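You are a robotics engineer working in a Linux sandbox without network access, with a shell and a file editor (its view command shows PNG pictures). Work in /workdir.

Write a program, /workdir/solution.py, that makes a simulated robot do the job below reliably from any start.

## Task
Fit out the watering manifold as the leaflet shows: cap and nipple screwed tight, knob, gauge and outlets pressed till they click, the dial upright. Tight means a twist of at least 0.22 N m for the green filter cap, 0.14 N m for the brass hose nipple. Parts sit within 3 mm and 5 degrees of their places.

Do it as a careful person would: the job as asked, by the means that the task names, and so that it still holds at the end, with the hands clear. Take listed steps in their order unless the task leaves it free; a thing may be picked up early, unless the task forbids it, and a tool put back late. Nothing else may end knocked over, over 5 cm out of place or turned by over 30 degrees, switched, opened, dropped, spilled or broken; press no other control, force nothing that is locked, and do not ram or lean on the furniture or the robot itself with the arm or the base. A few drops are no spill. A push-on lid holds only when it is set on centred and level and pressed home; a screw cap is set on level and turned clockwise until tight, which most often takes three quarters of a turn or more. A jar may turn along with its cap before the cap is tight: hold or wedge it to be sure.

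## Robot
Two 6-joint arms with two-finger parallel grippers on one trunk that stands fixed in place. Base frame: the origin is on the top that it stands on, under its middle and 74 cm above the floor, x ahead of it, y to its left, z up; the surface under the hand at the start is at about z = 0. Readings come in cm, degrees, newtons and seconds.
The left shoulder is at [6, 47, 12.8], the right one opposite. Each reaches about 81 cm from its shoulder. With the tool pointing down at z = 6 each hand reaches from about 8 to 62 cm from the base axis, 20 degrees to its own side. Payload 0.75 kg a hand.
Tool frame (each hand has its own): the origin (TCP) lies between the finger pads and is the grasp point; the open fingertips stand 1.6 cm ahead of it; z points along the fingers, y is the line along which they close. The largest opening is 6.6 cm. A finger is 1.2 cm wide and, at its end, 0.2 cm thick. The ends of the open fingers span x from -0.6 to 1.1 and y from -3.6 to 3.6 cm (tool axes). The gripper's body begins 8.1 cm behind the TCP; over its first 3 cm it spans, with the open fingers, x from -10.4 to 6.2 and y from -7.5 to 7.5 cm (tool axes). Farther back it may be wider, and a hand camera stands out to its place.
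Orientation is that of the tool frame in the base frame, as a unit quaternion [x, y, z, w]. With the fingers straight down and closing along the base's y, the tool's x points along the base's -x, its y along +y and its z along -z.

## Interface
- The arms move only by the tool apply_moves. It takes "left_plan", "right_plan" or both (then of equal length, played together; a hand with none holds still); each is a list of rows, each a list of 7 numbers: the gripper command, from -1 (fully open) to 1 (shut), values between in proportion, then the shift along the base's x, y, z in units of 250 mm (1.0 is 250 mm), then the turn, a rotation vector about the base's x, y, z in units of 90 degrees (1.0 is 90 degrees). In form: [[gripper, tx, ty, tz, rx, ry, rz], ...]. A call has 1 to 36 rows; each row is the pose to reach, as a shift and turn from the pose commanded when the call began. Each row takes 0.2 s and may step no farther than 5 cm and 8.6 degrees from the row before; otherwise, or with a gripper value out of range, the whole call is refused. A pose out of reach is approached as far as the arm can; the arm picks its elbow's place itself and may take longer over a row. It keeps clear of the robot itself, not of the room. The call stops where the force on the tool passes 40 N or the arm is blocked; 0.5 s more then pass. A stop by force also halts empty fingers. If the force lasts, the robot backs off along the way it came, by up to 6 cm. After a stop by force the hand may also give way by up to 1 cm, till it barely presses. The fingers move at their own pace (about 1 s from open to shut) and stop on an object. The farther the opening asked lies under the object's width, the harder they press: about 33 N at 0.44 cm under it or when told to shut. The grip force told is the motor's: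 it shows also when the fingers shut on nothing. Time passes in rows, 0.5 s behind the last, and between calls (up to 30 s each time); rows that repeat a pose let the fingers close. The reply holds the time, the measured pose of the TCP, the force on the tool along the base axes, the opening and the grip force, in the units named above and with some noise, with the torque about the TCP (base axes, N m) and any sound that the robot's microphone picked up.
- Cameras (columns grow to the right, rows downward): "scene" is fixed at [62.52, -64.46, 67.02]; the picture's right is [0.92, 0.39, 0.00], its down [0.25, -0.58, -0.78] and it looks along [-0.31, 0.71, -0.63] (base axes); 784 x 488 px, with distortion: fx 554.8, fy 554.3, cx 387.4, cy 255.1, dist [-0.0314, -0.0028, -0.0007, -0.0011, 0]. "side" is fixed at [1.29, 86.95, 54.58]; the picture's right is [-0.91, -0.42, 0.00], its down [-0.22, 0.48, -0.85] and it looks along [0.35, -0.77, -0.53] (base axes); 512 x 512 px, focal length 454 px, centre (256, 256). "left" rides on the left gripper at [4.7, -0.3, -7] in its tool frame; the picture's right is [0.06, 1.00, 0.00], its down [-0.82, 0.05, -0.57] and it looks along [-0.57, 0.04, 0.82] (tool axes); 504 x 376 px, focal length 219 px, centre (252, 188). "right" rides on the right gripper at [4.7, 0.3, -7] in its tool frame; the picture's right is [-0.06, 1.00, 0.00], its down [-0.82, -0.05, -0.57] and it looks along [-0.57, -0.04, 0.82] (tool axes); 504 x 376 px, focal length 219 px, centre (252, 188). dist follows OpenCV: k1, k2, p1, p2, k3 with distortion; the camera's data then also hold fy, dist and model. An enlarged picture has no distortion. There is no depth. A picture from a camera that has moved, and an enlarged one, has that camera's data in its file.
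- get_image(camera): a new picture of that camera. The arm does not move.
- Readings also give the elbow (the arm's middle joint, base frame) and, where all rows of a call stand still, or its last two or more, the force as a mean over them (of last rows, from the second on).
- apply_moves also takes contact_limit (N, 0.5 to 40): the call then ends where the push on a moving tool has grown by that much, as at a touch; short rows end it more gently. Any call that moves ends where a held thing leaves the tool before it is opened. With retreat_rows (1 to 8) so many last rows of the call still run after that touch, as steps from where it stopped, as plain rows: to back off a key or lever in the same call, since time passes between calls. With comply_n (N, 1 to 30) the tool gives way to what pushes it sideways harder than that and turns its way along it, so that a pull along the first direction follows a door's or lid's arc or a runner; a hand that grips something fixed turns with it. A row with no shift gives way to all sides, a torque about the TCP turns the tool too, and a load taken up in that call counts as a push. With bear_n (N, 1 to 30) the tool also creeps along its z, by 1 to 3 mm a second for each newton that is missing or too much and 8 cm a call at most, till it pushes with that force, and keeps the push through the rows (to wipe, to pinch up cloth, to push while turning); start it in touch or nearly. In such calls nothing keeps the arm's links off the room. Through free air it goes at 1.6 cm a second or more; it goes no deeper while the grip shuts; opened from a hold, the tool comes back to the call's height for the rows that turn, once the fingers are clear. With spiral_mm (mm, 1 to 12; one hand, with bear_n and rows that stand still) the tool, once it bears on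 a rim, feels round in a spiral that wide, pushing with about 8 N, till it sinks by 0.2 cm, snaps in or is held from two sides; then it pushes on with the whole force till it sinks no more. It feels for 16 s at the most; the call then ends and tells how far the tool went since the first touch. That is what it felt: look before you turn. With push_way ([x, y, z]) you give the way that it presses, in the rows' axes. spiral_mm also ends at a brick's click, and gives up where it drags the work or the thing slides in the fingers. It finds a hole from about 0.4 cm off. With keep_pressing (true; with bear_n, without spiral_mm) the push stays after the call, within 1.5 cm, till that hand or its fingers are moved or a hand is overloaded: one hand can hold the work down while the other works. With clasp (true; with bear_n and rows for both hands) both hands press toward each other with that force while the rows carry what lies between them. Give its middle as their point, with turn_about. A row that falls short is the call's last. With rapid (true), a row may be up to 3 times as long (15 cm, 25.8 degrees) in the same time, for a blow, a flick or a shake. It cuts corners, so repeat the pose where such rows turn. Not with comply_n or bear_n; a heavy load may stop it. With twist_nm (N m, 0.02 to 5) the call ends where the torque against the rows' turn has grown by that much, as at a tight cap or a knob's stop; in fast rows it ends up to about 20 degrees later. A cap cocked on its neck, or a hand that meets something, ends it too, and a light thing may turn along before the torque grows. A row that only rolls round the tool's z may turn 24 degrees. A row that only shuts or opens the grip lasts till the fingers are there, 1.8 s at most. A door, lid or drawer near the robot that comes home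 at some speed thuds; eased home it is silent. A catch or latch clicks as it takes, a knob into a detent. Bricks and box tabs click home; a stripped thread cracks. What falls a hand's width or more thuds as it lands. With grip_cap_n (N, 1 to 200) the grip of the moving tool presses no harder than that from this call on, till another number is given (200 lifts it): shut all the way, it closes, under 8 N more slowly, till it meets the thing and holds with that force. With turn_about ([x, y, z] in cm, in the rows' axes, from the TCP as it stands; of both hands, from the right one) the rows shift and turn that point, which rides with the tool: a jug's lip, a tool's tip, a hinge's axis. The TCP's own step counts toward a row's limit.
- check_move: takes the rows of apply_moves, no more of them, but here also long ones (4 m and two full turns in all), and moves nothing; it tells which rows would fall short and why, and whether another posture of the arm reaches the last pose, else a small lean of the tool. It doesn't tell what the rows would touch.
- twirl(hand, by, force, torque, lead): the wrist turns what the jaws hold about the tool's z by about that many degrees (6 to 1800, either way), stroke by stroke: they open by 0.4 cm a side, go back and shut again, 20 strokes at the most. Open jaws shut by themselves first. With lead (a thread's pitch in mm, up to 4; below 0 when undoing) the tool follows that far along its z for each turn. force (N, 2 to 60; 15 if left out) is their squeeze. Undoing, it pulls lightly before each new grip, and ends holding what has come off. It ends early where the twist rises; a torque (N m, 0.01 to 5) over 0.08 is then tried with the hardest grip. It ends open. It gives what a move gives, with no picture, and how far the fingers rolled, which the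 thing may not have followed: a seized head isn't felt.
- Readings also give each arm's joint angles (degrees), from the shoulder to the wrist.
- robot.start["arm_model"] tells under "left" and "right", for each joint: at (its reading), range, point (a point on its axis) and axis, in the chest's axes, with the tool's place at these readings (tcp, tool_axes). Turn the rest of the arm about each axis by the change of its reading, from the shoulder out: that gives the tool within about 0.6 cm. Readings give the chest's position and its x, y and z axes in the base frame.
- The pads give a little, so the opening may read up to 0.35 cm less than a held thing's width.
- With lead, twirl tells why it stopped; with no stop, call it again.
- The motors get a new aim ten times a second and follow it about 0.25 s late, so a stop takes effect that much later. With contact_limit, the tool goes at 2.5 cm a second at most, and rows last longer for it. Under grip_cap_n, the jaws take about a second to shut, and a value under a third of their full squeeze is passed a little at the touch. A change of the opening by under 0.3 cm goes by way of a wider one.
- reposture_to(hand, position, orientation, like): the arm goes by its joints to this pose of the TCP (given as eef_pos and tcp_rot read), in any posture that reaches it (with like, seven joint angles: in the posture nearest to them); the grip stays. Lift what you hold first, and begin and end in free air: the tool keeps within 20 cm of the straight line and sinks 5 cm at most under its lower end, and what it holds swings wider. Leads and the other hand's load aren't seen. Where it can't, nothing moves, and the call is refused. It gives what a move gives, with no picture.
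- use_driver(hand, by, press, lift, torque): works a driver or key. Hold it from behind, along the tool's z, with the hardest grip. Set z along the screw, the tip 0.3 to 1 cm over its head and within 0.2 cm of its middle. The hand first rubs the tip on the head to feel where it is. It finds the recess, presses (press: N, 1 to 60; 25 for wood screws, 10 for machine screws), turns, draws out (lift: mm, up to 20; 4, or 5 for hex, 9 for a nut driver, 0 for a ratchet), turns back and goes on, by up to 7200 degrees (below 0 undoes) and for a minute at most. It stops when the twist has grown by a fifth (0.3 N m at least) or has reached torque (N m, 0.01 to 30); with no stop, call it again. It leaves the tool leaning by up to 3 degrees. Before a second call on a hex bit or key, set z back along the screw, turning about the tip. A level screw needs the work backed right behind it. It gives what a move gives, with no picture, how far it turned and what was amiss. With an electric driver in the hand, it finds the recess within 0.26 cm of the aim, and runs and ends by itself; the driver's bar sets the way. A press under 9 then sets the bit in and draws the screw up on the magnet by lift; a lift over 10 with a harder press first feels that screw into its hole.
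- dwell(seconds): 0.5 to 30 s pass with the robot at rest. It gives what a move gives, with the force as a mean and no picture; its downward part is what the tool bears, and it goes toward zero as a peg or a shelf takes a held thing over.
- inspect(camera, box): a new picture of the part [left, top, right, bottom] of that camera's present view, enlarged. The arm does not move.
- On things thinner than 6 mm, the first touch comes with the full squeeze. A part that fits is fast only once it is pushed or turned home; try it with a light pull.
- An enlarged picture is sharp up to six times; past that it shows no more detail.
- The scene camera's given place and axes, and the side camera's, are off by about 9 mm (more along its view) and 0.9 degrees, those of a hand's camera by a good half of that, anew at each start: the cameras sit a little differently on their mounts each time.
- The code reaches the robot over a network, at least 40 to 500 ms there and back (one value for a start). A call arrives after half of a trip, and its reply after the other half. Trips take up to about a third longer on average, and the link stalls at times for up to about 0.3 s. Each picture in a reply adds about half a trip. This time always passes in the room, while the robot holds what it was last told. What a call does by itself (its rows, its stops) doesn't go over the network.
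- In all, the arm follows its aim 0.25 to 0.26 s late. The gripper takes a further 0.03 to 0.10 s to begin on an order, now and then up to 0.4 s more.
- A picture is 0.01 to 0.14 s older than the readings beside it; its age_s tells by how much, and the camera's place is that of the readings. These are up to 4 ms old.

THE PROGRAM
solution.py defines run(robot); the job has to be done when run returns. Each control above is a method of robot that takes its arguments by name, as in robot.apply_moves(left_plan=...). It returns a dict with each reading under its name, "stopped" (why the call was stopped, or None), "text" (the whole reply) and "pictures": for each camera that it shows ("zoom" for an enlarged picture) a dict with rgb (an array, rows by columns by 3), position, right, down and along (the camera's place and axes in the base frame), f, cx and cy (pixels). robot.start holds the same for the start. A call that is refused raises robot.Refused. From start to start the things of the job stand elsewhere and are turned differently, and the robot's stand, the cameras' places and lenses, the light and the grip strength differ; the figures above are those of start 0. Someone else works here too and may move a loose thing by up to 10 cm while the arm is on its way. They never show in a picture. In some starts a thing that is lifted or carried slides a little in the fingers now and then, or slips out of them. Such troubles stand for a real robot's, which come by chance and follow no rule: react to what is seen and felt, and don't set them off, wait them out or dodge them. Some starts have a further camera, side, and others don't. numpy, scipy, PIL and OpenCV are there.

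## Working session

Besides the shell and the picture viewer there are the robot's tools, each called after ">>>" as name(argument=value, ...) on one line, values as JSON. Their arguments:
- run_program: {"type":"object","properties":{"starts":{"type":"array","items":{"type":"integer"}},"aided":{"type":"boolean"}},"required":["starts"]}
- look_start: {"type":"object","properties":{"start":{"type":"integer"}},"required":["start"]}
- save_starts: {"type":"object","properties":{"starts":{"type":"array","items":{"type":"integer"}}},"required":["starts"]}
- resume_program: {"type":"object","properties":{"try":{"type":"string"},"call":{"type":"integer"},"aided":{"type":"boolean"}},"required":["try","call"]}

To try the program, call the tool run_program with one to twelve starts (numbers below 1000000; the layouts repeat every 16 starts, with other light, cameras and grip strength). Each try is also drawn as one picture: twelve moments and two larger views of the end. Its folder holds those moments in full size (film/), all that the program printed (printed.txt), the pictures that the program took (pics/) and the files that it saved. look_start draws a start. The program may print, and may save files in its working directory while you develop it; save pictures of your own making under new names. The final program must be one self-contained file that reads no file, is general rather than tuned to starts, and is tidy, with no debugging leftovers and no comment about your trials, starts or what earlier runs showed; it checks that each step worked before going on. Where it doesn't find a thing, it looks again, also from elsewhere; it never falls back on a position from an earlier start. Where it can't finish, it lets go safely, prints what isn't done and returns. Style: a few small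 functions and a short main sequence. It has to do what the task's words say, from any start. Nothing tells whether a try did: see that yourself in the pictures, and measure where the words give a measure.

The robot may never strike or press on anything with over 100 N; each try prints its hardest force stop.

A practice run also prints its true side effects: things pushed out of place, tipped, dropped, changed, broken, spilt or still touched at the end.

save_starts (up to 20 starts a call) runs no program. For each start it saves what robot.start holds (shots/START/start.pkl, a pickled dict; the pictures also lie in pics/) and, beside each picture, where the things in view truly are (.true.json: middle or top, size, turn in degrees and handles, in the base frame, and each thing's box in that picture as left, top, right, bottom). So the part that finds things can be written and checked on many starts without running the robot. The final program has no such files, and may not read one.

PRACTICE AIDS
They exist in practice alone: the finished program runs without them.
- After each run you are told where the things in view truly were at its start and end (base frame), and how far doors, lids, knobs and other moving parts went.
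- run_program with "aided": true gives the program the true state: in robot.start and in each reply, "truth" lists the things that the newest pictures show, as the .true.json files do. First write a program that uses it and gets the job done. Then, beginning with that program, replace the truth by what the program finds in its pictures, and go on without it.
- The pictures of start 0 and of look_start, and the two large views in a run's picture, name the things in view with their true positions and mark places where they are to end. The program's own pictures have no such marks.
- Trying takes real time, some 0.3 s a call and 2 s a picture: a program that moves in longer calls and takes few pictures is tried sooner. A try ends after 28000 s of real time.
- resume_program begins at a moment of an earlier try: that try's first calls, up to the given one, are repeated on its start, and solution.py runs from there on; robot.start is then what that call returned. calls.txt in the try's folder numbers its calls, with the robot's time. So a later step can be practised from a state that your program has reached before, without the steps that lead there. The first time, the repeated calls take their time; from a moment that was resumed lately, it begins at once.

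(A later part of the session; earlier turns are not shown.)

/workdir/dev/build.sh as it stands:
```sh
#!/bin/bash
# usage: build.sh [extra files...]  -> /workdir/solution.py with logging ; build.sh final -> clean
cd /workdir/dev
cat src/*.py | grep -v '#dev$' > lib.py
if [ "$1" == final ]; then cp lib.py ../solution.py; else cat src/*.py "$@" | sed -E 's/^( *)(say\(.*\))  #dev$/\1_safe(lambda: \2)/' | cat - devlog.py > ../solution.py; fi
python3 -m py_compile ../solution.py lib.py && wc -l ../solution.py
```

```bash
cd /workdir/dev; cat devlog.py res.py z1.py replay.py capture.py y4.py y8.py w3.py; ls; ls ../runs
```

```text
# ---- development wrapper (not part of the final program)
import pickle as _pk, time as _tm, traceback as _tb
LOG = []
def say(*a):
    print(*a, file=open('say.txt', 'a'))
def tr(part):
    for _, _, r, _ in LOG[::-1][:3]:
        T = [t for t in r.get('truth') or [] if t['name'].endswith(part.kind)]
        if T:
            t = min(T, key=lambda t: norm(np.array(t['centre'][:2]) - part.middle[:2]))
            return 'T%s tilt %s yaw %s z%s' % (t['centre'][:2], t['tilt'], t['yaw'], t['foot_top_z'])
    return ''
_call = Link.call
def _logged(self, name, **k):
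    r = _call(self, name, **k)
    LOG.append((name, k, {a: b for a, b in r.items() if a != 'pictures'}, {c: {a: b for a, b in p.items() if a != 'rgb'} for c, p in r.get('pictures', {}).items()}))
    if r.get('stopped') and name == 'apply_moves' and 'spiral_mm' not in k: say('   STOP', r['stopped'], 'call', len(LOG))
    if r.get('heard') and 'snap' not in str(r['heard']): say('   HEARD', r['heard'])
    return r
Link.call = _logged
_run = run
def run(robot):
    np.set_printoptions(precision=2, suppress=True, linewidth=200, legacy='1.25')
    LOG.append(('start', {}, {a: v for a, v in robot.start.items() if a != 'pictures'}, {c: {a: b for a, b in p.items() if a != 'rgb'} for c, p in robot.start.get('pictures', {}).items()}))
    t = _tm.time()
    try:
        _run(robot)
    except Exception:
        print(_tb.format_exc())
    finally:
        _pk.dump(LOG, open('log.pkl', 'wb'))
        print('calls', len(LOG), 'real', round(_tm.time() - t), 'cpu', round(_tm.process_time()))
def _safe(f):
    try: f()
    except Exception as e: say('LOGFAIL', repr(e))

def resumed(robot, name):
    d = '/workdir/runs/' + name
    L = _pk.load(open(d + '/log.pkl', 'rb'))
    class R:
        Refused = robot.Refused
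        def __getattr__(s, k): return getattr(robot, k)
    r = R(); r.start = dict(L[0][2]); r.start['pictures'] = {c: dict(p, rgb=np.zeros((376, 504, 3), np.uint8)) for c, p in L[0][3].items()}
    bench = Bench(r)
    bench.calibration.guess, bench.calibration.values = _pk.load(open(d + '/cal.pkl', 'rb'))
    bench.calibration.adopt(bench.calibration.values)
    bench.link.reading = robot.start
    for a in bench.arms:
        if robot.start[a.name + '_finger_force'] > 3: a.opening = 0
        else: a.opening = a.width
    return bench

def run(robot):
    bench = resumed(robot, '020_start13'); arm = bench.arms[0]
    KIND='nipple'
    part = Part(KIND, pose(place=(36.5, 26.2, 5)))
    axis = arm.read_pose()[:3, 2]
    def roll(angle, drop=0, pace=20, **o):
        n = int(abs(angle) / radians(pace)) + 1
        return arm.play([np.r_[angle * axis, -drop * Z] * (k + 1) / n for k in range(n)], **o)
    def at(): return arm.solve(arm.read_pose())[5]
    def log(w, r):
        say(w, 't', r['time_s'], 'roll %.1f' % np.degrees(at()), 'pos', r['left_eef_pos'], 'F', r['left_force'], 'M', r['left_moment'], 'w', r['left_width'], r['left_finger_force'], tr(part), (r['stopped'] or '')[:60], r.get('heard') or '')
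    for s in range(6):
        log('shut', arm.grip(0, grip_cap_n=10))
        a = radians(165) - at()
        r = roll(a, .2 * a / 2 / np.pi, twist_nm=.12); log('turn', r)
        if r['stopped']: break
        log('open', arm.grip(part.width + .8))
        log('back', roll(-radians(165) - at()))
    log('open', arm.grip(part.width + .8))
    log('back', roll(-radians(60) - at()))
    log('shut', arm.grip(0, grip_cap_n=200))
    for k in range(30):
        r = roll(radians(2)); log('step', r)
        if r.get('heard'): break
import os;os.environ['OMP_NUM_THREADS']='1'
from lib import *
import pickle,json,glob,time
from mont import mont
np.set_printoptions(precision=2,suppress=True,linewidth=200)
class Run:
    """pictures of an earlier try, placed by its last calibration"""
    def __init__(s,d):
        s.d=d=d if '/' in d else '/workdir/runs/'+d
        s.L=pickle.load(open(d+'/log.pkl','rb'));fs=sorted((f for f in glob.glob(d+'/pics/*.png') if '/000_' not in f),key=lambda f:int(os.path.basename(f).split('_')[0]))
        class R: pass
        r=R();r.start=dict(s.L[0][2]);r.start['pictures']={c:dict(p,rgb=np.zeros((376,504,3),np.uint8)) for c,p in s.L[0][3].items()}
        s.link=Link(r);s.arms=[Arm(s.link,'left'),Arm(s.link,'right')];s.cal=Calibration(s.arms)
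        if os.path.exists(d+'/cal.pkl'):
            s.cal.guess,s.cal.values=pickle.load(open(d+'/cal.pkl','rb'));s.cal.adopt(s.cal.values)
        s.items=[];read=r.start;k=0
        for n,(name,kw,rep,pics) in enumerate(s.L[1:]):
            if 'left_eef_pos' in rep: read=rep
            for c,p in pics.items():
                s.items.append((fs[k] if k<len(fs) else None,kw.get('camera'),c,p,read,rep.get('truth'),n+1));k+=1
    def pic(s,i):
        f,cam,c,p,read,truth,n=s.items[i];s.link.reading=read
        P=Picture(dict(p,rgb=cv2.imread(f)[...,::-1].copy()),s.arms[cam=='right']);P.file=f;P.truth=truth;P.kind=c;P.call=n;return P
    def find(s,num): return s.pic([i for i,t in enumerate(s.items) if f'/{num:03d}_' in t[0]][0])
def draw(pic,items,z=2,mask=False):
    im=cv2.resize(pic.rgb[...,::-1],None,fx=z,fy=z,interpolation=cv2.INTER_CUBIC)
    for shape,W in items:
        for u in pic.project(put(W,shape.edges(pic,W)[0]))[0]: cv2.circle(im,tuple(np.round(((u+.5)*z-.5)*16).astype(int)),10,(255,0,255),-1,cv2.LINE_AA,4)
    if mask: cv2.polylines(im,[c*z for c in cv2.findContours(pic.covered,cv2.RETR_LIST,cv2.CHAIN_APPROX_SIMPLE)[0]],True,(0,255,255))
    return im
def show(ims,cols=3,scale=1,labels=None): cv2.imwrite('/workdir/tmp/a.png',mont(ims,cols,scale,labels))
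SURVEYS=sorted(glob.glob('/workdir/runs/017_*')+glob.glob('/workdir/runs/018_*'),key=lambda d:int(d.split('start')[1])%16)
def things(R):
    seen={}
    for _,_,r,_ in R.L:
        for t in r.get('truth') or []: seen[(t['name'],round(t['centre'][0]),round(t['centre'][1]))]=t
    return list(seen.values())
def tkind(t):
    k=t['name'].split()[-1]
    return k if k in PROFILES else None
def tframe(t): return pose(turn(radians(t['yaw'])*Z),(*t['centre'][:2],t['foot_top_z'][0]))
def wides(R): return [R.pic(i) for i,t in enumerate(R.items) if t[2]!='zoom']
import os,sys;os.environ['OMP_NUM_THREADS']='1'
import pickle,glob,cv2,numpy as np,inspect
cv2.setNumThreads(1)
name=sys.argv[1]; d='/workdir/runs/'+name; out='/workdir/tmp/cap_'+name; os.makedirs(out,exist_ok=True); os.chdir(out)
L=pickle.load(open(d+'/log.pkl','rb'))
fs=iter(sorted((f for f in glob.glob(d+'/pics/*.png') if '/000_' not in f),key=lambda f:int(os.path.basename(f).split('_')[0])))
class Done(BaseException): pass
class Robot:
    class Refused(Exception): pass
    n=0
    start=dict(L[0][2],pictures={c:dict(p,rgb=np.zeros((376,504,3),np.uint8)) for c,p in L[0][3].items()})
    def __getattr__(s,k):
        def call(**a):
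            s.n+=1
            if s.n>=len(L) or L[s.n][0]!=k: print('diverged',s.n,k); raise Done
            return dict(L[s.n][2],pictures={c:dict(p,rgb=cv2.imread(next(fs))[...,::-1].copy()) for c,p in L[s.n][3].items()})
        return call
robot=Robot(); G={'__name__':'sol'}
exec(compile(open(d+'/solution.py').read(),'sol','exec'),G)
CASES=[]; names={id(s):k for k,s in G['SHAPES'].items()}; names[id(G['MANIFOLD'])]='manifold'
init=G['Picture'].__init__
def pinit(s,*a): init(s,*a); s.call=robot.n
G['Picture'].__init__=pinit
def wrap(fn):
    f=G[fn]
    def g(shape,frame,pictures,*a):
        r=f(shape,frame,pictures,*a); who=inspect.stack(0)[1].function
        if who in('measure','as_seen','check_seated','pick','recognise') and id(shape) in names:
            CASES.append(dict(who=who,fn=fn,kind=names[id(shape)],frame=frame,pics=[(p.call,[(names[id(s)],w) for s,w in p.blockers]) for p in pictures],args=a,out=r[:2]))
        return r
    G[fn]=g
wrap('fit');wrap('locate')
try: G['run'](robot)
except Done: pass
pickle.dump(CASES,open(d+'/cases.pkl','wb')); print(len(CASES))
from replay import *
import sys
def cases(name,who,fn):
    R=Run(name); idx={t[-1]:i for i,t in enumerate(R.items)}
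    for c in pickle.load(open(R.d+'/cases.pkl','rb')):
        if c['who']==who and c['fn']==fn:
            ps=[]
            for call,bl in c['pics']:
                P=R.pic(idx[call]); P.blockers=[(MANIFOLD if k=='manifold' else SHAPES[k],w) for k,w in bl]; ps.append(P)
            yield c,ps
if __name__=='__main__':
  for c,ps in cases(sys.argv[1],'measure','locate'):
    P=ps[0]; sh=SHAPES[c['kind']]; ax=P.tool[:3,:3]; t0=time.time()
    f1,s1,_=polish(sh,c['frame'],ps,(.05,.05,.05,.25,.15,.25),ax); t1=time.time()
    f2,s2,_=locate(sh,c['frame'],ps,(.04,.4,.04,1.2,.15,1.2),6000,ax); t2=time.time()
    f3,s3,_=polish(sh,f2,ps,(.05,.05,.05,.25,.15,.25),ax)
    def h(f): g=inv(P.tool)@f; return '%s %s'%(np.degrees(g[:2,2]).round(1),g[:3,3])
    print(P.call,c['kind'],'old %.2f | near %.2f'%(c['out'][1],s1),h(f1),'| wide %.2f %.2f'%(s2,s3),h(f3) if norm((f3-f1)[:3,2:])>.1 else '','%.1f %.1f'%(t1-t0,t2-t1),flush=True)
from y4 import *
import lib
# wide search test: perturb the best pose by a slip and see whether it is found again
rnd=np.random.default_rng(1); res={}
for name in sys.argv[1:]:
  seen=Counter()
  for c,ps in cases(name,'measure','locate'):
    k=c['kind']; seen[k]+=1
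    if seen[k]>(3 if k=='gauge' else 1): continue
    P=ps[0]; sh=SHAPES[k]; ax=P.tool[:3,:3]; P.covered[:]=0; P.blockers=[]
    if k=='gauge' and seen[k]>1: start=P.tool@h0
    else: start=c['frame']
    best=max((polish(sh,nudged(start,rnd.normal(size=6)*(.01,.01,0,.05,.05,.05)),ps,(.04,.04,.04,.2,.12,.2),ax) for _ in range(3)),key=itemgetter(1)); h0=inv(P.tool)@best[0]
    ok=0; t0=time.time(); N=5
    for _ in range(N):
        g=put(h0,GRIPS[k][0]*Z); Rm=turn(rnd.uniform(-.3,.3)*Y)
        h=pose(Rm,g-Rm@g+rnd.uniform(-1,1,3)*(.4,.08,.6))@h0
        wide=locate(sh,P.tool@h,ps,(.04,.4,.04,1,.15,1),8000,ax)
        f,s,_=polish(sh,wide[0],ps,(.04,.04,.04,.2,.12,.2),ax)
        ok+=norm((f-best[0])[:3,3])<.25 and norm((f-best[0])[:3,2])<.06
    print(name,k,'%.2f'%best[1],ok,'/',N,'%.1fs'%((time.time()-t0)/N),flush=True)
from replay import *
import sys
def world(R,T):
    lf=[t for t in T if t['name']=='manifold leaflet'][0]['centre']
    L=[pose(place=(lf[0]-9.65,lf[1],0)),pose(place=(lf[0]-9.65,-66,0))]
    base=fixed_heights(R.arms,R.cal.manifold@pose(place=(0,0,-R.cal.manifold[2,3])),L)
    for t in T:
        if not tkind(t) and 'leaflet' not in t['name']:
            c=put(pose(turn(radians(t['yaw'])*Z),(*t['centre'][:2],0)),list(product((-t['size'][0]/2,t['size'][0]/2),(-t['size'][1]/2,t['size'][1]/2),[0])))
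            stamp(base,c,.3,t['size'][2])
    return base
def room(base,parts,without):
    h=base.copy()
    for p in parts:
        if p is not without: stamp(h,p.points,0,p.points[:,2].max())
    return Room(h)
if __name__=='__main__':
  for d in SURVEYS:
    R=Run(d); T=things(R); base=world(R,T); t0=time.time()
    M=R.cal.manifold@pose(place=(0,0,-R.cal.manifold[2,3]))
    parts=[Part(tkind(t),tframe(t)) for t in T if tkind(t)]
    out=[]
    for kind,at,mouth in STEPS:
        seat=M@pose(place=at)
        C=[p for p in parts if p.kind==kind and not p.seated]
        G=[(p,picks(R.arms,p,room(base,parts,p),[0] if kind in TIGHT or kind=='ring' else LEANS)) for p in C]
        p,g=max(G,key=lambda e:e[1][0][0] if e[1] else -1); rm=room(base,parts,p)
        b=best_grasp(p,g,seat_goals(p,seat),rm)
        if b:
            held=inv(grasp_pose(p,*b[1:]))@p.frame
            c1=[x[0] for x in g if x[1:]==b][0]; c2=best_goal(b[0],p,held,seat_goals(p,seat),rm)[0]
            if c1>1.4 or c2>2.2: out.append('%s %s %.1f+%.1f l%d'%(kind,b[0].name[0],c1,c2,np.degrees(b[2]).round()))
        else:
            g=picks(R.arms,p,rm); b=best_grasp(p,g,rest_goals(p,rm,R.arms[int(seat[1,3]<0)]),rm)
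            out.append('%s RELAY(%d grasps, %s)'%(kind,len(g),b and (b[0].name,np.degrees(b[2]).round())))
        p.frame=seat;p.seated=True
    print(int(d[-2:])%16,'; '.join(out),round(time.time()-t0),flush=True)
__pycache__
ba.py
base0.py
build.sh
capture.py
devhead.py
devlog.py
e1.py
e2.py
e3.py
fing.py
kin0.py
lib.py
man.py
mont.py
parts0.py
replay.py
res.py
src
src_020
src_old
t1.py
t2.py
t3.py
t4.py
t5.py
t6.py
t7.py
t8.py
t9.py
u1.py
u10.py
u11.py
u12.py
u2.py
u3.py
u4.py
u5.py
u6.py
u7.py
u8.py
u9.py
v1.py
v2.py
v3.py
v4.py
v5.py
v6.py
v7.py
v8.py
v9.py
vis0.py
w1.py
w2.py
w3.py
w4.py
w5.py
w6.py
x1.py
x2.py
x3.py
x4.py
x5.py
y1.py
y2.py
y3.py
y4.py
y5.py
y6.py
y7.py
y8.py
z1.py
002_start0
003_start0
004_start0
005_start0
005_start1
005_start2
006_start0
006_start10
006_start13
006_start2
007_start0
007_start13
007_start2
008_start0
008_start1
008_start10
008_start15
008_start3
008_start5
009_start3
009_start4
010_start3
010_start4
011_start12
011_start3
011_start6
011_start7
011_start8
011_start9
014_start12
015_start12
016_start12
017_start20
017_start27
017_start32
017_start33
017_start34
017_start35
017_start37
017_start38
017_start39
017_start40
017_start41
017_start42
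018_start15
018_start28
018_start29
018_start46
019_start0
019_start10
019_start13
019_start2
019_start5
019_start7
020_start13
020_start2
021_start13
022_start13
```

```bash
cd /workdir/dev; ./build.sh res.py z1.py; sed -n 478,490p ../runs/020_start13/calls.txt | cut -c1-200; cat ../runs/022_start13/say.txt | cut -c1-220 | head -60
```

```text
1529 ../solution.py
478 1298.9 s inspect
479 1299.6 s get_image
480 1301.5 s apply_moves
481 1301.6 s inspect
482 1302.3 s get_image
483 1303.2 s apply_moves
484 1305.2 s apply_moves
485 1372.9 s twirl
486 1452.9 s twirl
487 1498.2 s twirl
488 1525.4 s twirl
489 1527.5 s twirl
490 1529.6 s twirl
shut t 502.6 roll -45.5 pos [36.32, 14.63, 9.51] F [1.7, -1.6, 3.3] M [0.1, 0.19, 0.01] w 4.62 11.5 T[36.5, 15.4] tilt 0 yaw -42.0 z[6.4, 10.4]  
turn t 505.4 roll 164.8 pos [36.44, 14.55, 9.27] F [3.4, -4.0, 3.0] M [0.26, 0.13, 0.04] w 4.62 11.6 T[36.5, 15.4] tilt 0 yaw 108.0 z[6.2, 10.2]  
open t 506.3 roll 164.9 pos [36.41, 14.79, 9.21] F [-1.9, 2.2, 0.3] M [-0.22, -0.09, 0.01] w 5.54 0.0 T[36.5, 15.4] tilt 0 yaw 108.0 z[6.2, 10.2]  
back t 510.3 roll -164.5 pos [36.26, 14.98, 8.92] F [-4.8, 6.3, -1.0] M [-0.17, -0.1, 0.03] w 5.54 0.0 T[36.5, 15.4] tilt 0 yaw 108.0 z[6.2, 10.2]  
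shut t 511.7 roll -164.7 pos [36.21, 14.91, 8.94] F [-3.8, 4.4, -0.4] M [-0.05, -0.25, -0.08] w 4.65 7.6 T[36.5, 15.4] tilt 0 yaw 108.0 z[6.2, 10.2]  
turn t 517.3 roll 164.3 pos [36.23, 14.68, 8.81] F [-2.1, 2.1, -0.9] M [-0.05, -0.15, 0.08] w 4.65 7.5 T[36.5, 15.4] tilt 0 yaw 137.0 z[6.0, 10.0]  
open t 518.2 roll 164.8 pos [36.25, 14.7, 8.8] F [1.3, -0.3, 2.0] M [0.03, 0.17, 0.02] w 5.55 0.1 T[36.5, 15.4] tilt 0 yaw 137.0 z[6.0, 10.0]  
back t 522.2 roll -164.5 pos [36.17, 14.88, 8.65] F [-1.9, 2.2, -0.9] M [0.1, 0.09, 0.05] w 5.55 0.1 T[36.5, 15.4] tilt 0 yaw 137.0 z[6.0, 10.0]  
shut t 523.6 roll -165.0 pos [36.19, 14.9, 8.68] F [-5.4, 5.4, -0.2] M [-0.07, -0.28, -0.03] w 4.62 9.1 T[36.5, 15.4] tilt 0 yaw 137.0 z[6.0, 10.0]  
turn t 528.8 roll 164.6 pos [36.17, 14.69, 8.58] F [-2.9, 2.1, -0.5] M [-0.03, -0.17, 0.03] w 4.62 9.2 T[36.5, 15.4] tilt 0 yaw 168.0 z[5.8, 9.8]  
open t 529.8 roll 165.0 pos [36.19, 14.71, 8.58] F [-1.0, 1.1, 0.3] M [-0.05, 0.02, 0.04] w 5.55 0.1 T[36.5, 15.4] tilt 0 yaw 167.0 z[5.8, 9.8]  
back t 533.8 roll -164.7 pos [36.26, 14.95, 8.51] F [-4.7, 5.6, -2.0] M [-0.14, -0.17, -0.06] w 5.55 0.2 T[36.5, 15.4] tilt 0 yaw 167.0 z[5.8, 9.8]  
shut t 535.3 roll -165.0 pos [36.2, 14.88, 8.54] F [0.5, -1.0, 3.3] M [0.07, 0.35, 0.02] w 4.67 8.1 T[36.5, 15.4] tilt 0 yaw 167.0 z[5.8, 9.8]  
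   STOP stopped in row 14 (left hand): the torque grew by the amount asked; the commanded pose is now the measured one call 15
turn t 539.1 roll 71.8 pos [36.72, 15.26, 8.44] F [-3.3, 7.1, 0.8] M [-0.16, -0.15, -0.17] w 4.54 3.8 T[36.5, 15.4] tilt 0 yaw -52.0 z[5.7, 9.7] stopped in row 14 (left hand): the torque grew by the amount 
open t 540.1 roll 70.5 pos [36.4, 14.6, 8.47] F [-3.0, 2.7, -0.5] M [-0.07, -0.21, -0.04] w 5.49 0.1 T[36.5, 15.4] tilt 0 yaw -52.0 z[5.7, 9.7]  
back t 542.0 roll -60.7 pos [36.33, 14.8, 8.52] F [-5.5, 6.4, -1.2] M [-0.1, -0.17, -0.03] w 5.49 0.1 T[36.5, 15.4] tilt 0 yaw -52.0 z[5.7, 9.7]  
shut t 543.5 roll -60.8 pos [36.34, 14.55, 8.54] F [-4.6, 5.1, 0.7] M [-0.68, -0.41, -0.07] w 4.55 33.1 T[36.5, 15.4] tilt 0 yaw -52.0 z[5.7, 9.7]  
step t 544.3 roll -60.6 pos [36.33, 14.54, 8.53] F [-4.1, 4.3, -0.1] M [-0.31, -0.29, 0.17] w 4.55 32.8 T[36.5, 15.4] tilt 0 yaw -52.0 z[5.7, 9.7]  
step t 545.1 roll -58.7 pos [36.29, 14.54, 8.52] F [-1.6, 0.6, 3.4] M [-0.18, -0.2, 0.25] w 4.49 31.8 T[36.5, 15.4] tilt 0 yaw -52.0 z[5.7, 9.7]  
step t 545.9 roll -57.3 pos [36.28, 14.55, 8.52] F [-2.6, 3.4, -1.6] M [-0.04, -0.06, 0.3] w 4.45 31.3 T[36.5, 15.4] tilt 0 yaw -52.0 z[5.7, 9.7]  
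step t 546.6 roll -55.8 pos [36.33, 14.56, 8.52] F [-1.7, 0.7, -0.8] M [0.2, 0.09, 0.4] w 4.46 31.0 T[36.5, 15.4] tilt 0 yaw -52.0 z[5.7, 9.7]  
step t 547.4 roll -54.5 pos [36.35, 14.55, 8.53] F [1.3, -2.1, -0.7] M [0.23, 0.07, 0.51] w 4.45 30.8 T[36.5, 15.4] tilt 0 yaw -52.0 z[5.7, 9.7]  
step t 548.2 roll -53.4 pos [36.38, 14.55, 8.52] F [-0.5, -1.5, 1.5] M [0.05, 0.22, 0.65] w 4.45 30.8 T[36.5, 15.4] tilt 0 yaw -52.0 z[5.7, 9.7]  
step t 549.0 roll -51.9 pos [36.4, 14.54, 8.52] F [2.0, -5.4, 3.1] M [0.05, 0.24, 0.75] w 4.45 29.8 T[36.5, 15.4] tilt 0 yaw -53.0 z[5.7, 9.7]  
step t 549.7 roll -50.2 pos [36.42, 14.58, 8.53] F [-2.7, 1.5, 1.1] M [-0.21, -0.15, 0.75] w 4.45 30.6 T[36.5, 15.4] tilt 0 yaw -54.0 z[5.7, 9.7]  
step t 550.5 roll -48.5 pos [36.44, 14.57, 8.53] F [-1.8, -0.5, -0.7] M [-0.08, -0.11, 0.81] w 4.45 30.6 T[36.5, 15.4] tilt 0 yaw -55.0 z[5.7, 9.7]  
step t 551.3 roll -46.8 pos [36.43, 14.57, 8.53] F [-2.5, 0.3, -0.5] M [-0.23, -0.28, 0.87] w 4.45 30.5 T[36.5, 15.4] tilt 0 yaw -56.0 z[5.7, 9.7]  
step t 552.1 roll -45.5 pos [36.43, 14.56, 8.53] F [2.1, -6.4, 4.4] M [0.23, 0.1, 1.0] w 4.45 31.1 T[36.5, 15.4] tilt 0 yaw -56.0 z[5.7, 9.7]  
step t 552.9 roll -42.8 pos [36.35, 14.54, 8.51] F [-3.1, -0.2, -0.2] M [-0.3, -0.23, 0.92] w 4.46 32.0 T[36.5, 15.4] tilt 0 yaw -57.0 z[5.7, 9.7]  
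step t 553.6 roll -40.9 pos [36.27, 14.54, 8.48] F [-1.7, -1.0, 3.0] M [-0.2, -0.2, 0.93] w 4.52 32.6 T[36.5, 15.4] tilt 0 yaw -57.0 z[5.7, 9.7]  
step t 554.4 roll -38.8 pos [36.21, 14.56, 8.51] F [-4.7, 1.7, 0.1] M [-0.25, -0.24, 0.88] w 4.53 32.7 T[36.5, 15.4] tilt 0 yaw -57.0 z[5.7, 9.7]  
step t 555.2 roll -37.1 pos [36.14, 14.58, 8.48] F [-1.1, -2.1, 6.2] M [-0.02, 0.01, 0.97] w 4.53 33.1 T[36.5, 15.4] tilt 0 yaw -57.0 z[5.7, 9.7]  
step t 556.0 roll -33.3 pos [36.02, 14.64, 8.48] F [-4.7, 3.5, 7.3] M [-0.12, -0.17, 0.58] w 4.53 32.9 T[36.5, 15.4] tilt 0 yaw -57.0 z[5.7, 9.7]  
step t 556.7 roll -32.5 pos [36.0, 14.67, 8.48] F [-4.4, -0.9, 6.7] M [0.48, 0.04, 0.86] w 4.49 32.6 T[36.5, 15.4] tilt 0 yaw -58.0 z[5.7, 9.7]  
step t 557.5 roll -28.5 pos [35.86, 14.76, 8.48] F [-8.7, 6.8, 5.5] M [0.02, -0.2, 0.53] w 4.45 30.4 T[36.5, 15.4] tilt 0 yaw -58.0 z[5.7, 9.7]  
step t 558.3 roll -27.3 pos [35.82, 14.79, 8.48] F [-6.1, 3.7, 10.7] M [0.36, 0.2, 0.71] w 4.41 29.4 T[36.5, 15.4] tilt 0 yaw -58.0 z[5.7, 9.7]  
step t 559.1 roll -25.5 pos [35.78, 14.82, 8.48] F [-6.1, 3.5, 10.6] M [0.34, 0.15, 0.72] w 4.4 29.2 T[36.5, 15.4] tilt 0 yaw -58.0 z[5.7, 9.7]  
step t 559.9 roll -24.7 pos [35.76, 14.84, 8.47] F [-9.8, 7.2, 10.5] M [0.1, -0.2, 0.86] w 4.41 28.7 T[36.5, 15.4] tilt 0 yaw -58.0 z[5.7, 9.7]  
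step t 560.6 roll -23.0 pos [35.71, 14.89, 8.48] F [-10.2, 6.4, 9.7] M [0.16, -0.17, 0.95] w 4.41 28.3 T[36.5, 15.4] tilt 0 yaw -58.0 z[5.7, 9.7]  
step t 561.4 roll -20.7 pos [35.66, 14.93, 8.48] F [-9.6, 6.0, 11.2] M [0.13, -0.16, 0.95] w 4.41 28.6 T[36.5, 15.4] tilt 0 yaw -58.0 z[5.7, 9.7]  
step t 562.2 roll -19.3 pos [35.63, 14.94, 8.47] F [-12.5, 8.9, 9.0] M [0.12, -0.21, 0.98] w 4.41 28.2 T[36.5, 15.4] tilt 0 yaw -58.0 z[5.7, 9.7]  
step t 563.0 roll -16.0 pos [35.58, 15.05, 8.48] F [-13.2, 9.8, 8.9] M [0.44, 0.16, 0.86] w 4.37 27.8 T[36.5, 15.4] tilt 0 yaw -58.0 z[5.7, 9.7]  
step t 563.7 roll -15.5 pos [35.6, 15.04, 8.47] F [-12.3, 9.3, 10.0] M [0.32, 0.19, 1.05] w 4.37 26.9 T[36.5, 15.4] tilt 0 yaw -58.0 z[5.7, 9.7]  
step t 564.5 roll -11.9 pos [35.73, 15.01, 8.45] F [-4.4, 4.2, 6.9] M [0.37, 0.43, 0.46] w 4.43 31.2 T[36.5, 15.4] tilt 0 yaw -59.0 z[5.7, 9.7]  
step t 565.3 roll -8.9 pos [35.81, 14.96, 8.44] F [-9.3, 6.2, 6.8] M [0.25, 0.25, 0.63] w 4.41 29.1 T[36.5, 15.4] tilt 0 yaw -59.0 z[5.7, 9.7]  
step t 566.1 roll -6.9 pos [35.88, 14.96, 8.45] F [-7.2, 4.8, 7.5] M [0.42, 0.16, 0.63] w 4.43 29.7 T[36.5, 15.4] tilt 0 yaw -59.0 z[5.7, 9.7]  
step t 566.8 roll -6.2 pos [35.91, 14.95, 8.45] F [-8.9, 6.9, 1.1] M [0.34, 0.13, 0.85] w 4.44 29.4 T[36.5, 15.4] tilt 0 yaw -59.0 z[5.7, 9.7]  
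step t 567.6 roll -4.5 pos [35.95, 14.9, 8.46] F [-8.0, 5.3, 1.9] M [0.44, 0.08, 0.92] w 4.47 30.5 T[36.5, 15.4] tilt 0 yaw -59.0 z[5.7, 9.7]  
step t 568.4 roll -3.5 pos [35.99, 14.89, 8.45] F [-7.8, 3.3, 3.5] M [0.46, -0.04, 1.07] w 4.44 31.1 T[36.5, 15.4] tilt 0 yaw -59.0 z[5.7, 9.7]  
step t 569.2 roll -1.6 pos [35.98, 14.93, 8.45] F [-9.1, 8.8, 8.6] M [0.21, -0.24, 0.89] w 4.43 30.7 T[36.5, 15.4] tilt 0 yaw -59.0 z[5.7, 9.7]  
step t 570.0 roll 1.9 pos [35.95, 15.09, 8.43] F [-7.1, 5.7, 10.0] M [0.23, -0.01, 0.89] w 4.36 28.2 T[36.5, 15.4] tilt 0 yaw -59.0 z[5.7, 9.7]  
step t 570.7 roll 3.5 pos [35.93, 15.14, 8.45] F [-8.3, 6.7, 8.8] M [0.11, -0.13, 0.9] w 4.35 27.4 T[36.5, 15.4] tilt 0 yaw -59.0 z[5.7, 9.7]  
step t 571.5 roll 5.7 pos [35.91, 15.22, 8.43] F [-10.2, 7.3, 10.9] M [0.15, -0.07, 0.9] w 4.31 26.4 T[36.5, 15.4] tilt 0 yaw -59.0 z[5.7, 9.7]  
step t 572.3 roll 7.1 pos [35.89, 15.27, 8.43] F [-12.7, 12.8, 9.5] M [-0.06, -0.3, 1.0] w 4.31 26.6 T[36.5, 15.4] tilt 0 yaw -59.0 z[5.7, 9.7]  
step t 573.1 roll 8.5 pos [35.89, 15.31, 8.44] F [-13.4, 13.2, 8.3] M [-0.09, -0.29, 1.09] w 4.3 32.9 T[36.5, 15.4] tilt 0 yaw -60.0 z[5.7, 9.7]  
step t 573.8 roll 9.5 pos [35.88, 15.35, 8.44] F [-13.8, 11.6, 10.9] M [-0.11, -0.33, 1.24] w 4.3 32.6 T[36.5, 15.4] tilt 0 yaw -60.0 z[5.7, 9.7]  
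step t 574.6 roll 11.4 pos [35.86, 15.39, 8.45] F [-12.8, 11.5, 11.8] M [0.04, -0.17, 1.27] w 4.34 33.0 T[36.5, 15.4] tilt 0 yaw -60.0 z[5.7, 9.7]  
```

>>> resume_program(try="020_start13", call=484, aided=true)

```text
start 13: the program ran to its end; ended at 1365 s after 39 calls; force stops 2, the hardest at 57 N; side effects: none; picture: runs/023_start13/film.png
truly, at the start (base frame, cm): yellow filter screen middle [22.3, 16.0, 2.9], turned 13.0 degrees; orange seal ring middle [22.1, 0.4, 0.3], turned 35.0 degrees; green filter cap middle [45.8, 14.1, 2.4], turned -99.0 degrees; brass hose nipple middle [28.6, 12.2, 2.1], turned -86.0 degrees; black tap knob middle [46.5, 26.0, 1.7], turned -17.0 degrees; pressure gauge middle [18.8, 37.7, 2.0], turned 19.0 degrees; white blanking plug middle [48.0, -31.5, 1.5], turned 40.0 degrees; white blanking plug middle [34.6, -36.0, 1.5], turned -157.0 degrees; red dripper middle [31.5, -2.0, 2.9], turned 156.0 degrees; red dripper middle [16.9, 7.1, 2.1], turned -132.0 degrees; red dripper middle [22.5, -9.3, 2.1], turned -4.0 degrees; blue mister middle [42.4, -22.6, 4.2], turned -86.0 degrees; blue mister middle [47.2, -16.7, 4.2], turned -86.0 degrees; blue mister middle [47.6, -22.3, 4.2], turned -86.0 degrees; outlet block middle [39.6, -20.0, 0.9], turned -86.0 degrees; manifold leaflet middle [62.5, 10.1, 13.3], turned -92.0 degrees
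truly, at the end (base frame, cm): orange seal ring middle [36.4, 15.5, 5.5], turned 34.0 degrees; green filter cap middle [36.5, 15.4, 7.7], turned -53.0 degrees; brass hose nipple middle [31.6, 32.6, 1.3], turned 30.0 degrees; black tap knob middle [46.5, 26.0, 1.7], turned -17.0 degrees; pressure gauge middle [18.8, 37.7, 2.0], turned 19.0 degrees; white blanking plug middle [34.6, -36.0, 1.5], turned -157.0 degrees; red dripper middle [31.5, -2.0, 2.9], turned 156.0 degrees; red dripper middle [16.9, 7.1, 2.1], turned -132.0 degrees; red dripper middle [22.5, -9.3, 2.1], turned -4.0 degrees; blue mister middle [42.4, -22.6, 4.2], turned -86.0 degrees; blue mister middle [47.2, -16.7, 4.2], turned -86.0 degrees; fitting block middle [41.5, 39.5, 0.9], turned -90.0 degrees; eye nut middle [26.5, -48.5, 1.8], turned 0.0 degrees; dark slat middle [33.0, -45.5, 0.8], turned -92.0 degrees; eye nut middle [26.5, -41.5, 1.8], turned 0.0 degrees; dark slat middle [38.2, -45.1, 0.8], turned -89.0 degrees
calls 40 real 48 cpu 1
```

```bash
cd /workdir/dev; cat ../runs/023_start13/say.txt | cut -c1-220 | head -60; cat ../runs/020_start13/say.txt | cut -c1-200 | sed -n 1,400p | grep -n -A25 "== nipple" | head -80
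```

```text
shut t 1327.1 roll -24.1 pos [36.38, 25.89, 7.61] F [1.5, -0.9, 5.9] M [0.06, 0.22, 0.01] w 2.84 11.5 T[36.5, 26.6] tilt 1 yaw -85.0 z[5.7, 10.0]  
turn t 1330.0 roll 164.8 pos [36.3, 25.8, 7.49] F [-2.8, 2.1, 0.6] M [-0.24, -0.13, 0.01] w 2.84 11.1 T[36.2, 26.5] tilt 6 yaw 87.0 z[5.5, 10.1]  
open t 1331.0 roll 164.7 pos [36.27, 26.01, 7.43] F [-1.0, 1.5, 0.9] M [-0.14, -0.05, 0.02] w 3.66 0.1 T[31.5, 32.6] tilt 107 yaw 30.0 z[-1.1, 3.6]  
back t 1335.0 roll -164.5 pos [36.19, 26.16, 7.25] F [-4.4, 2.7, -1.6] M [-0.03, -0.15, -0.06] w 3.66 0.1 T[31.6, 32.6] tilt 107 yaw 30.0 z[-1.1, 3.6]  
shut t 1337.0 roll -164.8 pos [36.07, 25.99, 7.22] F [-3.1, 1.5, 1.2] M [-0.03, -0.07, -0.01] w 1.94 9.9 T[31.6, 32.6] tilt 107 yaw 30.0 z[-1.1, 3.6]  
   STOP stopped in row 3 (left hand): the torque grew by the amount asked; the commanded pose is now the measured one call 7
turn t 1338.0 roll -153.1 pos [36.1, 26.11, 7.25] F [1.0, 1.6, 0.5] M [-0.02, -0.05, -0.14] w 1.94 9.9 T[31.6, 32.6] tilt 107 yaw 30.0 z[-1.1, 3.6] stopped in row 3 (left hand): the torque grew by the amount  
open t 1339.0 roll -153.5 pos [36.05, 26.06, 7.22] F [-0.6, -0.6, 0.1] M [-0.01, -0.12, -0.07] w 3.6 0.0 T[31.6, 32.6] tilt 107 yaw 30.0 z[-1.1, 3.6]  
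back t 1340.6 roll -60.8 pos [36.21, 26.03, 7.19] F [1.9, -1.9, -1.1] M [-0.14, -0.05, 0.03] w 3.6 0.0 T[31.6, 32.6] tilt 107 yaw 30.0 z[-1.1, 3.6]  
shut t 1341.8 roll -60.6 pos [36.38, 25.55, 7.22] F [7.6, -6.3, -2.3] M [-0.26, -0.28, -0.02] w 1.9 33.1 T[31.6, 32.6] tilt 107 yaw 30.0 z[-1.1, 3.6]  
step t 1342.6 roll -60.5 pos [36.38, 25.55, 7.22] F [4.7, -4.0, -5.6] M [-0.64, -0.44, 0.26] w 1.9 32.9 T[31.6, 32.6] tilt 107 yaw 30.0 z[-1.1, 3.6]  
step t 1343.3 roll -60.2 pos [36.39, 25.55, 7.22] F [5.5, -5.1, -4.8] M [-0.14, -0.34, 0.53] w 1.9 32.3 T[31.6, 32.6] tilt 107 yaw 30.0 z[-1.1, 3.6]  
step t 1344.1 roll -58.1 pos [36.42, 25.57, 7.22] F [8.3, -7.6, -4.7] M [-0.13, -0.11, 0.61] w 1.91 33.1 T[31.6, 32.6] tilt 107 yaw 30.0 z[-1.1, 3.6]  
step t 1344.9 roll -55.9 pos [36.44, 25.58, 7.25] F [7.8, -7.7, -5.5] M [-0.05, 0.05, 0.62] w 1.91 32.1 T[31.6, 32.6] tilt 107 yaw 30.0 z[-1.1, 3.6]  
step t 1345.7 roll -54.1 pos [36.46, 25.59, 7.24] F [5.5, -5.9, -2.1] M [-0.2, -0.11, 0.61] w 1.9 33.1 T[31.6, 32.6] tilt 107 yaw 30.0 z[-1.1, 3.6]  
step t 1346.5 roll -52.0 pos [36.49, 25.59, 7.25] F [9.7, -7.4, -2.5] M [-0.12, 0.06, 0.62] w 1.9 32.9 T[31.6, 32.6] tilt 107 yaw 30.0 z[-1.1, 3.6]  
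step t 1347.2 roll -49.1 pos [36.53, 25.62, 7.24] F [8.9, -7.0, -1.7] M [-0.13, 0.05, 0.54] w 1.9 32.5 T[31.6, 32.6] tilt 107 yaw 30.0 z[-1.1, 3.6]  
step t 1348.1 roll -47.4 pos [36.55, 25.62, 7.25] F [10.2, -8.7, -1.0] M [-0.03, -0.02, 0.51] w 1.9 33.7 T[31.6, 32.6] tilt 107 yaw 30.0 z[-1.1, 3.6]  
step t 1348.9 roll -46.2 pos [36.55, 25.62, 7.25] F [9.1, -7.2, -0.9] M [-0.13, -0.02, 0.57] w 1.88 32.8 T[31.6, 32.6] tilt 107 yaw 30.0 z[-1.1, 3.6]  
step t 1349.7 roll -44.7 pos [36.56, 25.61, 7.25] F [10.7, -9.7, -0.5] M [-0.02, 0.06, 0.69] w 1.89 32.7 T[31.6, 32.6] tilt 107 yaw 30.0 z[-1.1, 3.6]  
step t 1350.5 roll -43.1 pos [36.58, 25.62, 7.26] F [8.9, -8.7, -0.4] M [0.03, -0.05, 0.73] w 1.89 32.7 T[31.6, 32.6] tilt 107 yaw 30.0 z[-1.1, 3.6]  
step t 1351.2 roll -41.0 pos [36.6, 25.62, 7.23] F [10.8, -10.9, -0.1] M [0.01, -0.01, 0.83] w 1.91 33.0 T[31.6, 32.6] tilt 107 yaw 30.0 z[-1.1, 3.6]  
step t 1352.0 roll -38.1 pos [36.58, 25.6, 7.23] F [10.5, -10.2, -0.6] M [-0.08, -0.07, 0.69] w 1.91 32.9 T[31.6, 32.6] tilt 107 yaw 30.0 z[-1.1, 3.6]  
step t 1352.8 roll -35.6 pos [36.56, 25.6, 7.23] F [9.7, -9.8, -0.7] M [-0.09, -0.16, 0.6] w 1.91 33.4 T[31.6, 32.6] tilt 107 yaw 30.0 z[-1.1, 3.6]  
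step t 1353.6 roll -33.8 pos [36.55, 25.59, 7.23] F [8.2, -8.0, -0.3] M [-0.31, -0.31, 0.56] w 1.92 33.3 T[31.6, 32.6] tilt 107 yaw 30.0 z[-1.1, 3.6]  
step t 1354.3 roll -31.5 pos [36.52, 25.56, 7.22] F [9.0, -8.0, 0.3] M [-0.24, -0.27, 0.54] w 1.92 32.9 T[31.6, 32.6] tilt 107 yaw 30.0 z[-1.1, 3.6]  
step t 1355.1 roll -29.3 pos [36.48, 25.56, 7.22] F [7.2, -7.4, -1.1] M [-0.28, -0.31, 0.46] w 1.91 33.1 T[31.6, 32.6] tilt 107 yaw 30.0 z[-1.1, 3.6]  
step t 1355.9 roll -26.6 pos [36.45, 25.57, 7.23] F [7.0, -4.9, 0.2] M [-0.42, -0.29, 0.42] w 1.91 33.5 T[31.6, 32.6] tilt 107 yaw 30.0 z[-1.1, 3.6]  
step t 1356.7 roll -24.5 pos [36.42, 25.57, 7.23] F [7.7, -6.3, -2.8] M [-0.37, -0.36, 0.37] w 1.9 32.6 T[31.6, 32.6] tilt 107 yaw 30.0 z[-1.1, 3.6]  
step t 1357.5 roll -23.4 pos [36.4, 25.57, 7.23] F [10.0, -9.4, 0.6] M [-0.38, -0.03, 0.54] w 1.88 32.7 T[31.6, 32.6] tilt 107 yaw 30.0 z[-1.1, 3.6]  
step t 1358.2 roll -22.0 pos [36.37, 25.57, 7.21] F [6.7, -8.2, -1.8] M [-0.29, -0.36, 0.58] w 1.88 32.8 T[31.6, 32.6] tilt 107 yaw 30.0 z[-1.1, 3.6]  
step t 1359.0 roll -20.5 pos [36.36, 25.58, 7.21] F [6.7, -7.9, 0.9] M [-0.19, -0.23, 0.66] w 1.89 33.1 T[31.6, 32.6] tilt 107 yaw 30.0 z[-1.1, 3.6]  
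step t 1359.8 roll -18.9 pos [36.34, 25.59, 7.2] F [5.7, -8.7, -0.4] M [-0.19, -0.21, 0.71] w 1.89 33.3 T[31.6, 32.6] tilt 107 yaw 30.0 z[-1.1, 3.6]  
step t 1360.5 roll -15.6 pos [36.3, 25.62, 7.18] F [7.2, -8.1, 0.4] M [-0.13, -0.14, 0.62] w 1.89 32.8 T[31.6, 32.6] tilt 107 yaw 30.0 z[-1.1, 3.6]  
step t 1361.4 roll -13.5 pos [36.27, 25.63, 7.18] F [5.4, -6.6, 0.3] M [-0.27, -0.18, 0.57] w 1.88 33.0 T[31.6, 32.6] tilt 107 yaw 30.0 z[-1.1, 3.6]  
step t 1362.2 roll -11.2 pos [36.23, 25.64, 7.19] F [3.7, -6.2, 0.0] M [-0.21, -0.22, 0.54] w 1.89 32.9 T[31.6, 32.6] tilt 107 yaw 30.0 z[-1.1, 3.6]  
step t 1363.0 roll -9.3 pos [36.21, 25.66, 7.18] F [2.8, -4.0, -0.1] M [-0.28, -0.25, 0.55] w 1.88 33.3 T[31.6, 32.6] tilt 107 yaw 30.0 z[-1.1, 3.6]  
step t 1363.8 roll -7.4 pos [36.19, 25.67, 7.18] F [3.3, -5.3, 0.2] M [-0.26, 0.11, 0.53] w 1.89 32.7 T[31.6, 32.6] tilt 107 yaw 30.0 z[-1.1, 3.6]  
step t 1364.5 roll -4.5 pos [36.19, 25.7, 7.19] F [2.5, -3.3, 0.3] M [-0.27, -0.24, 0.41] w 1.9 33.1 T[31.6, 32.6] tilt 107 yaw 30.0 z[-1.1, 3.6]  
step t 1365.3 roll -3.3 pos [36.18, 25.71, 7.19] F [5.0, -6.4, -0.4] M [-0.2, 0.02, 0.51] w 1.89 33.2 T[31.6, 32.6] tilt 107 yaw 30.0 z[-1.1, 3.6]  
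197:== nipple call 464 t 1270.3
198- study nipple left share 0.70 [28.26 12.26 -0.12] axis [0.   0.01 1.  ] T[28.6, 12.2] tilt 0 yaw -86.0 z[0.0, 4.2]
199- pick left [0. 0.] share 0.76 [-0.14  0.05  0.03] call 471 t 1285.8
200-  at [ 0.01  0.08 -0.03]
201-  width 2.72 T[28.6, 12.4] tilt 0 yaw -87.0 z[0.0, 4.2]
202-   held 0.78 0.60  [ 0.11 -0.03  0.07] [-0.02  0.01  0.02] w 2.72 T[36.9, 25.8] tilt 2 yaw -86.0 z[10.1, 14.4]
203-   held 0.79 0.78  [ 0.05 -0.01  0.06] [ 0.01 -0.01 -0.02] w 2.72 T[36.6, 26.3] tilt 0 yaw -87.0 z[7.3, 11.5]
204-   manifold 0.64 [-0.07 -0.03  0.03]
205-  miss [0.35 0.28 0.48] [-0.11 -0.02 -1.07]
206-   held 0.78 0.64  [ 0.06  0.01 -0.06] [ 0. -0. -0.] w 2.72 T[36.5, 26.2] tilt 0 yaw -86.0 z[6.2, 10.4]
207-   manifold 0.63 [-0.07 -0.05  0.03]
208-  miss [-0.17 -0.08 -0.44] [0.04 0.02 0.04]
209-  bear4 0.61 0 T[36.5, 26.2] tilt 0 yaw -86.0 z[5.2, 9.4]
210-  in 0.61 0 T[36.5, 26.2] tilt 0 yaw -86.0 z[5.2, 9.4]
211-  twirl 491.0 7 [] [36.08 26.21  7.11] T[36.5, 26.2] tilt 0 yaw 146.0 z[4.9, 9.1]
212-  twirl 540.0 4 [] [35.12 26.45  7.16] T[36.5, 26.2] tilt 0 yaw -38.0 z[4.6, 8.8]
213-  twirl 86.0 3 ['stopped: the twist at the wrist rose to the torque asked for'] [35.92 26.5   7.5 ] T[36.5, 26.2] tilt 0 yaw -77.0 z[4.6, 8.8]
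214-  twirl 37.0 1 ['stopped: the grip shut on nothing'] [37.54 26.33  8.04] T[36.5, 26.2] tilt 0 yaw -78.0 z[4.6, 8.8]
215-  twirl 0.0 0 ['stopped: the jaws are shut, and hold nothing'] [37.53 26.34  8.02] T[36.5, 26.2] tilt 0 yaw -78.0 z[4.6, 8.8]
216-  twirl 0.0 0 ['stopped: the jaws are shut, and hold nothing'] [37.52 26.33  8.02] T[36.5, 26.2] tilt 0 yaw -78.0 z[4.6, 8.8]
217-  twirl 0.0 0 ['stopped: the jaws are shut, and hold nothing'] [37.52 26.33  8.02] T[36.5, 26.2] tilt 0 yaw -78.0 z[4.6, 8.8]
218-  twirl 0.0 0 ['stopped: the jaws are shut, and hold nothing'] [37.52 26.33  8.02] T[36.5, 26.2] tilt 0 yaw -78.0 z[4.6, 8.8]
219-TROUBLE the nipple did not get tight call 493
220-
221:== nipple call 495 t 1536.3
222-  found plug [ 34.53 -35.67   0.11] 1.15
223-  found dripper [22.27 -9.19  0.08] 1.1
224-  found plug [ 47.92 -31.04   0.1 ] 1.09
225-  found dripper [31.2  -1.73  0.89] 1.06
226-  found knob [45.9  26.34  0.13] 1.03
227-  found dripper [16.56  7.09  0.06] 1.01
228-  found gauge [18.12 37.68  0.17] 0.94
229-  found mister [ 47.   -16.22   0.79] 0.89
230-  found mister [ 42.28 -22.23   0.82] 0.82
231-  found mister [ 47.47 -21.8    0.81] 0.81
232-  found nipple [ 26.63 -48.12   0.03] 0.47
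233- study nipple right share 0.32 [ 26.   -49.14  -0.72] axis [0.22 0.36 0.91] T[36.5, 26.2] tilt 0 yaw -78.0 z[4.6, 8.8]
234-TROUBLE the nipple was not where it had been seen call 538
235-
236:== nipple call 540 t 1641.3
237-  found plug [ 34.52 -35.68   0.16] 1.23
238-  found dripper [22.3  -9.21  0.11] 1.1
239-  found dripper [31.18 -1.73  0.88] 1.09
240-  found plug [ 47.92 -31.02   0.21] 1.09
241-  found dripper [16.55  7.08  0.07] 1.0
242-  found knob [45.9  26.32  0.11] 0.99
243-  found gauge [18.12 37.67  0.13] 0.94
244-  found mister [ 47.02 -16.24   0.82] 0.85
245-  found mister [ 42.26 -22.26   0.85] 0.81
246-  found mister [ 47.47 -21.84   0.81] 0.74
247-  found nipple [35.84 26.43  0.86] 0.47
248- study nipple left share 0.82 [36.06 26.41  0.56] axis [-0.05 -0.06  1.  ] T[36.5, 26.2] tilt 0 yaw -78.0 z[4.6, 8.8]
249- pick left [285.   0.] share 0.41 [-0.21  0.48 -0.16] call 586 t 1718.2
250-TROUBLE the nipple had been moved call 586
251-
252:== nipple call 588 t 1721.2
253- study nipple left share 0.76 [36.03 26.51  0.78] axis [-0.01 -0.    1.  ] T[36.5, 26.2] tilt 0 yaw -78.0 z[4.6, 8.8]
254- pick left [75.  0.] share 0.69 [-0.14 -0.37 -0.17] call 595 t 1766.6
255-  at [-0.02  0.04  0.05]
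256-  width 2.93 T[36.5, 26.2] tilt 0 yaw -78.0 z[4.6, 8.8]
257-   STOP stopped in row 4 (left hand): the force on the tool passed its limit at 46 N (the readings are from after the stop); the commanded pose is now the measured one call 600
258-TROUBLE the left arm was stopped: stopped in row 4 (left hand): the force on the tool passed its limit at 46 N (the readings are from after the stop); the commanded pose is now the measured one call 6
259-   STOP stopped in row 4 (left hand): the force on the tool passed its limit at 46 N (the readings are from after the stop); the commanded pose is now the measured one call 601
260-   STOP stopped in row 2 (left hand): the force on the tool changed by as much as was asked; the commanded pose now lies on the row's line, as far along as the tool got call 602
261-
262:== nipple call 606 t 1782.4
263-  found plug [ 34.54 -35.71   0.19] 1.2
264-  found plug [ 47.98 -31.05   0.19] 1.18
265-  found dripper [22.28 -9.19  0.09] 1.11
266-  found dripper [31.19 -1.78  0.82] 1.06
267-  found knob [45.93 26.33  0.11] 1.0
268-  found dripper [16.56  7.11  0.05] 0.99
269-  found gauge [18.11 37.67  0.16] 0.96
270-  found mister [ 47.   -16.22   0.7 ] 0.85
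271-  found mister [ 47.44 -21.83   0.79] 0.82
272-  found mister [ 42.28 -22.24   0.81] 0.78
273-  found nipple [35.83 26.42  0.84] 0.5
274-  found cap [36.34 12.79  1.83] 0.26
275- study nipple left share 0.61 [35.86 26.28  0.74] axis [0.01 0.06 1.  ] T[36.5, 26.2] tilt 0 yaw -78.0 z[4.6, 8.8]
276- pick left [300.   0.] share 0.45 [ 0.49 -1.09  0.02] call 653 t 1887.9
```

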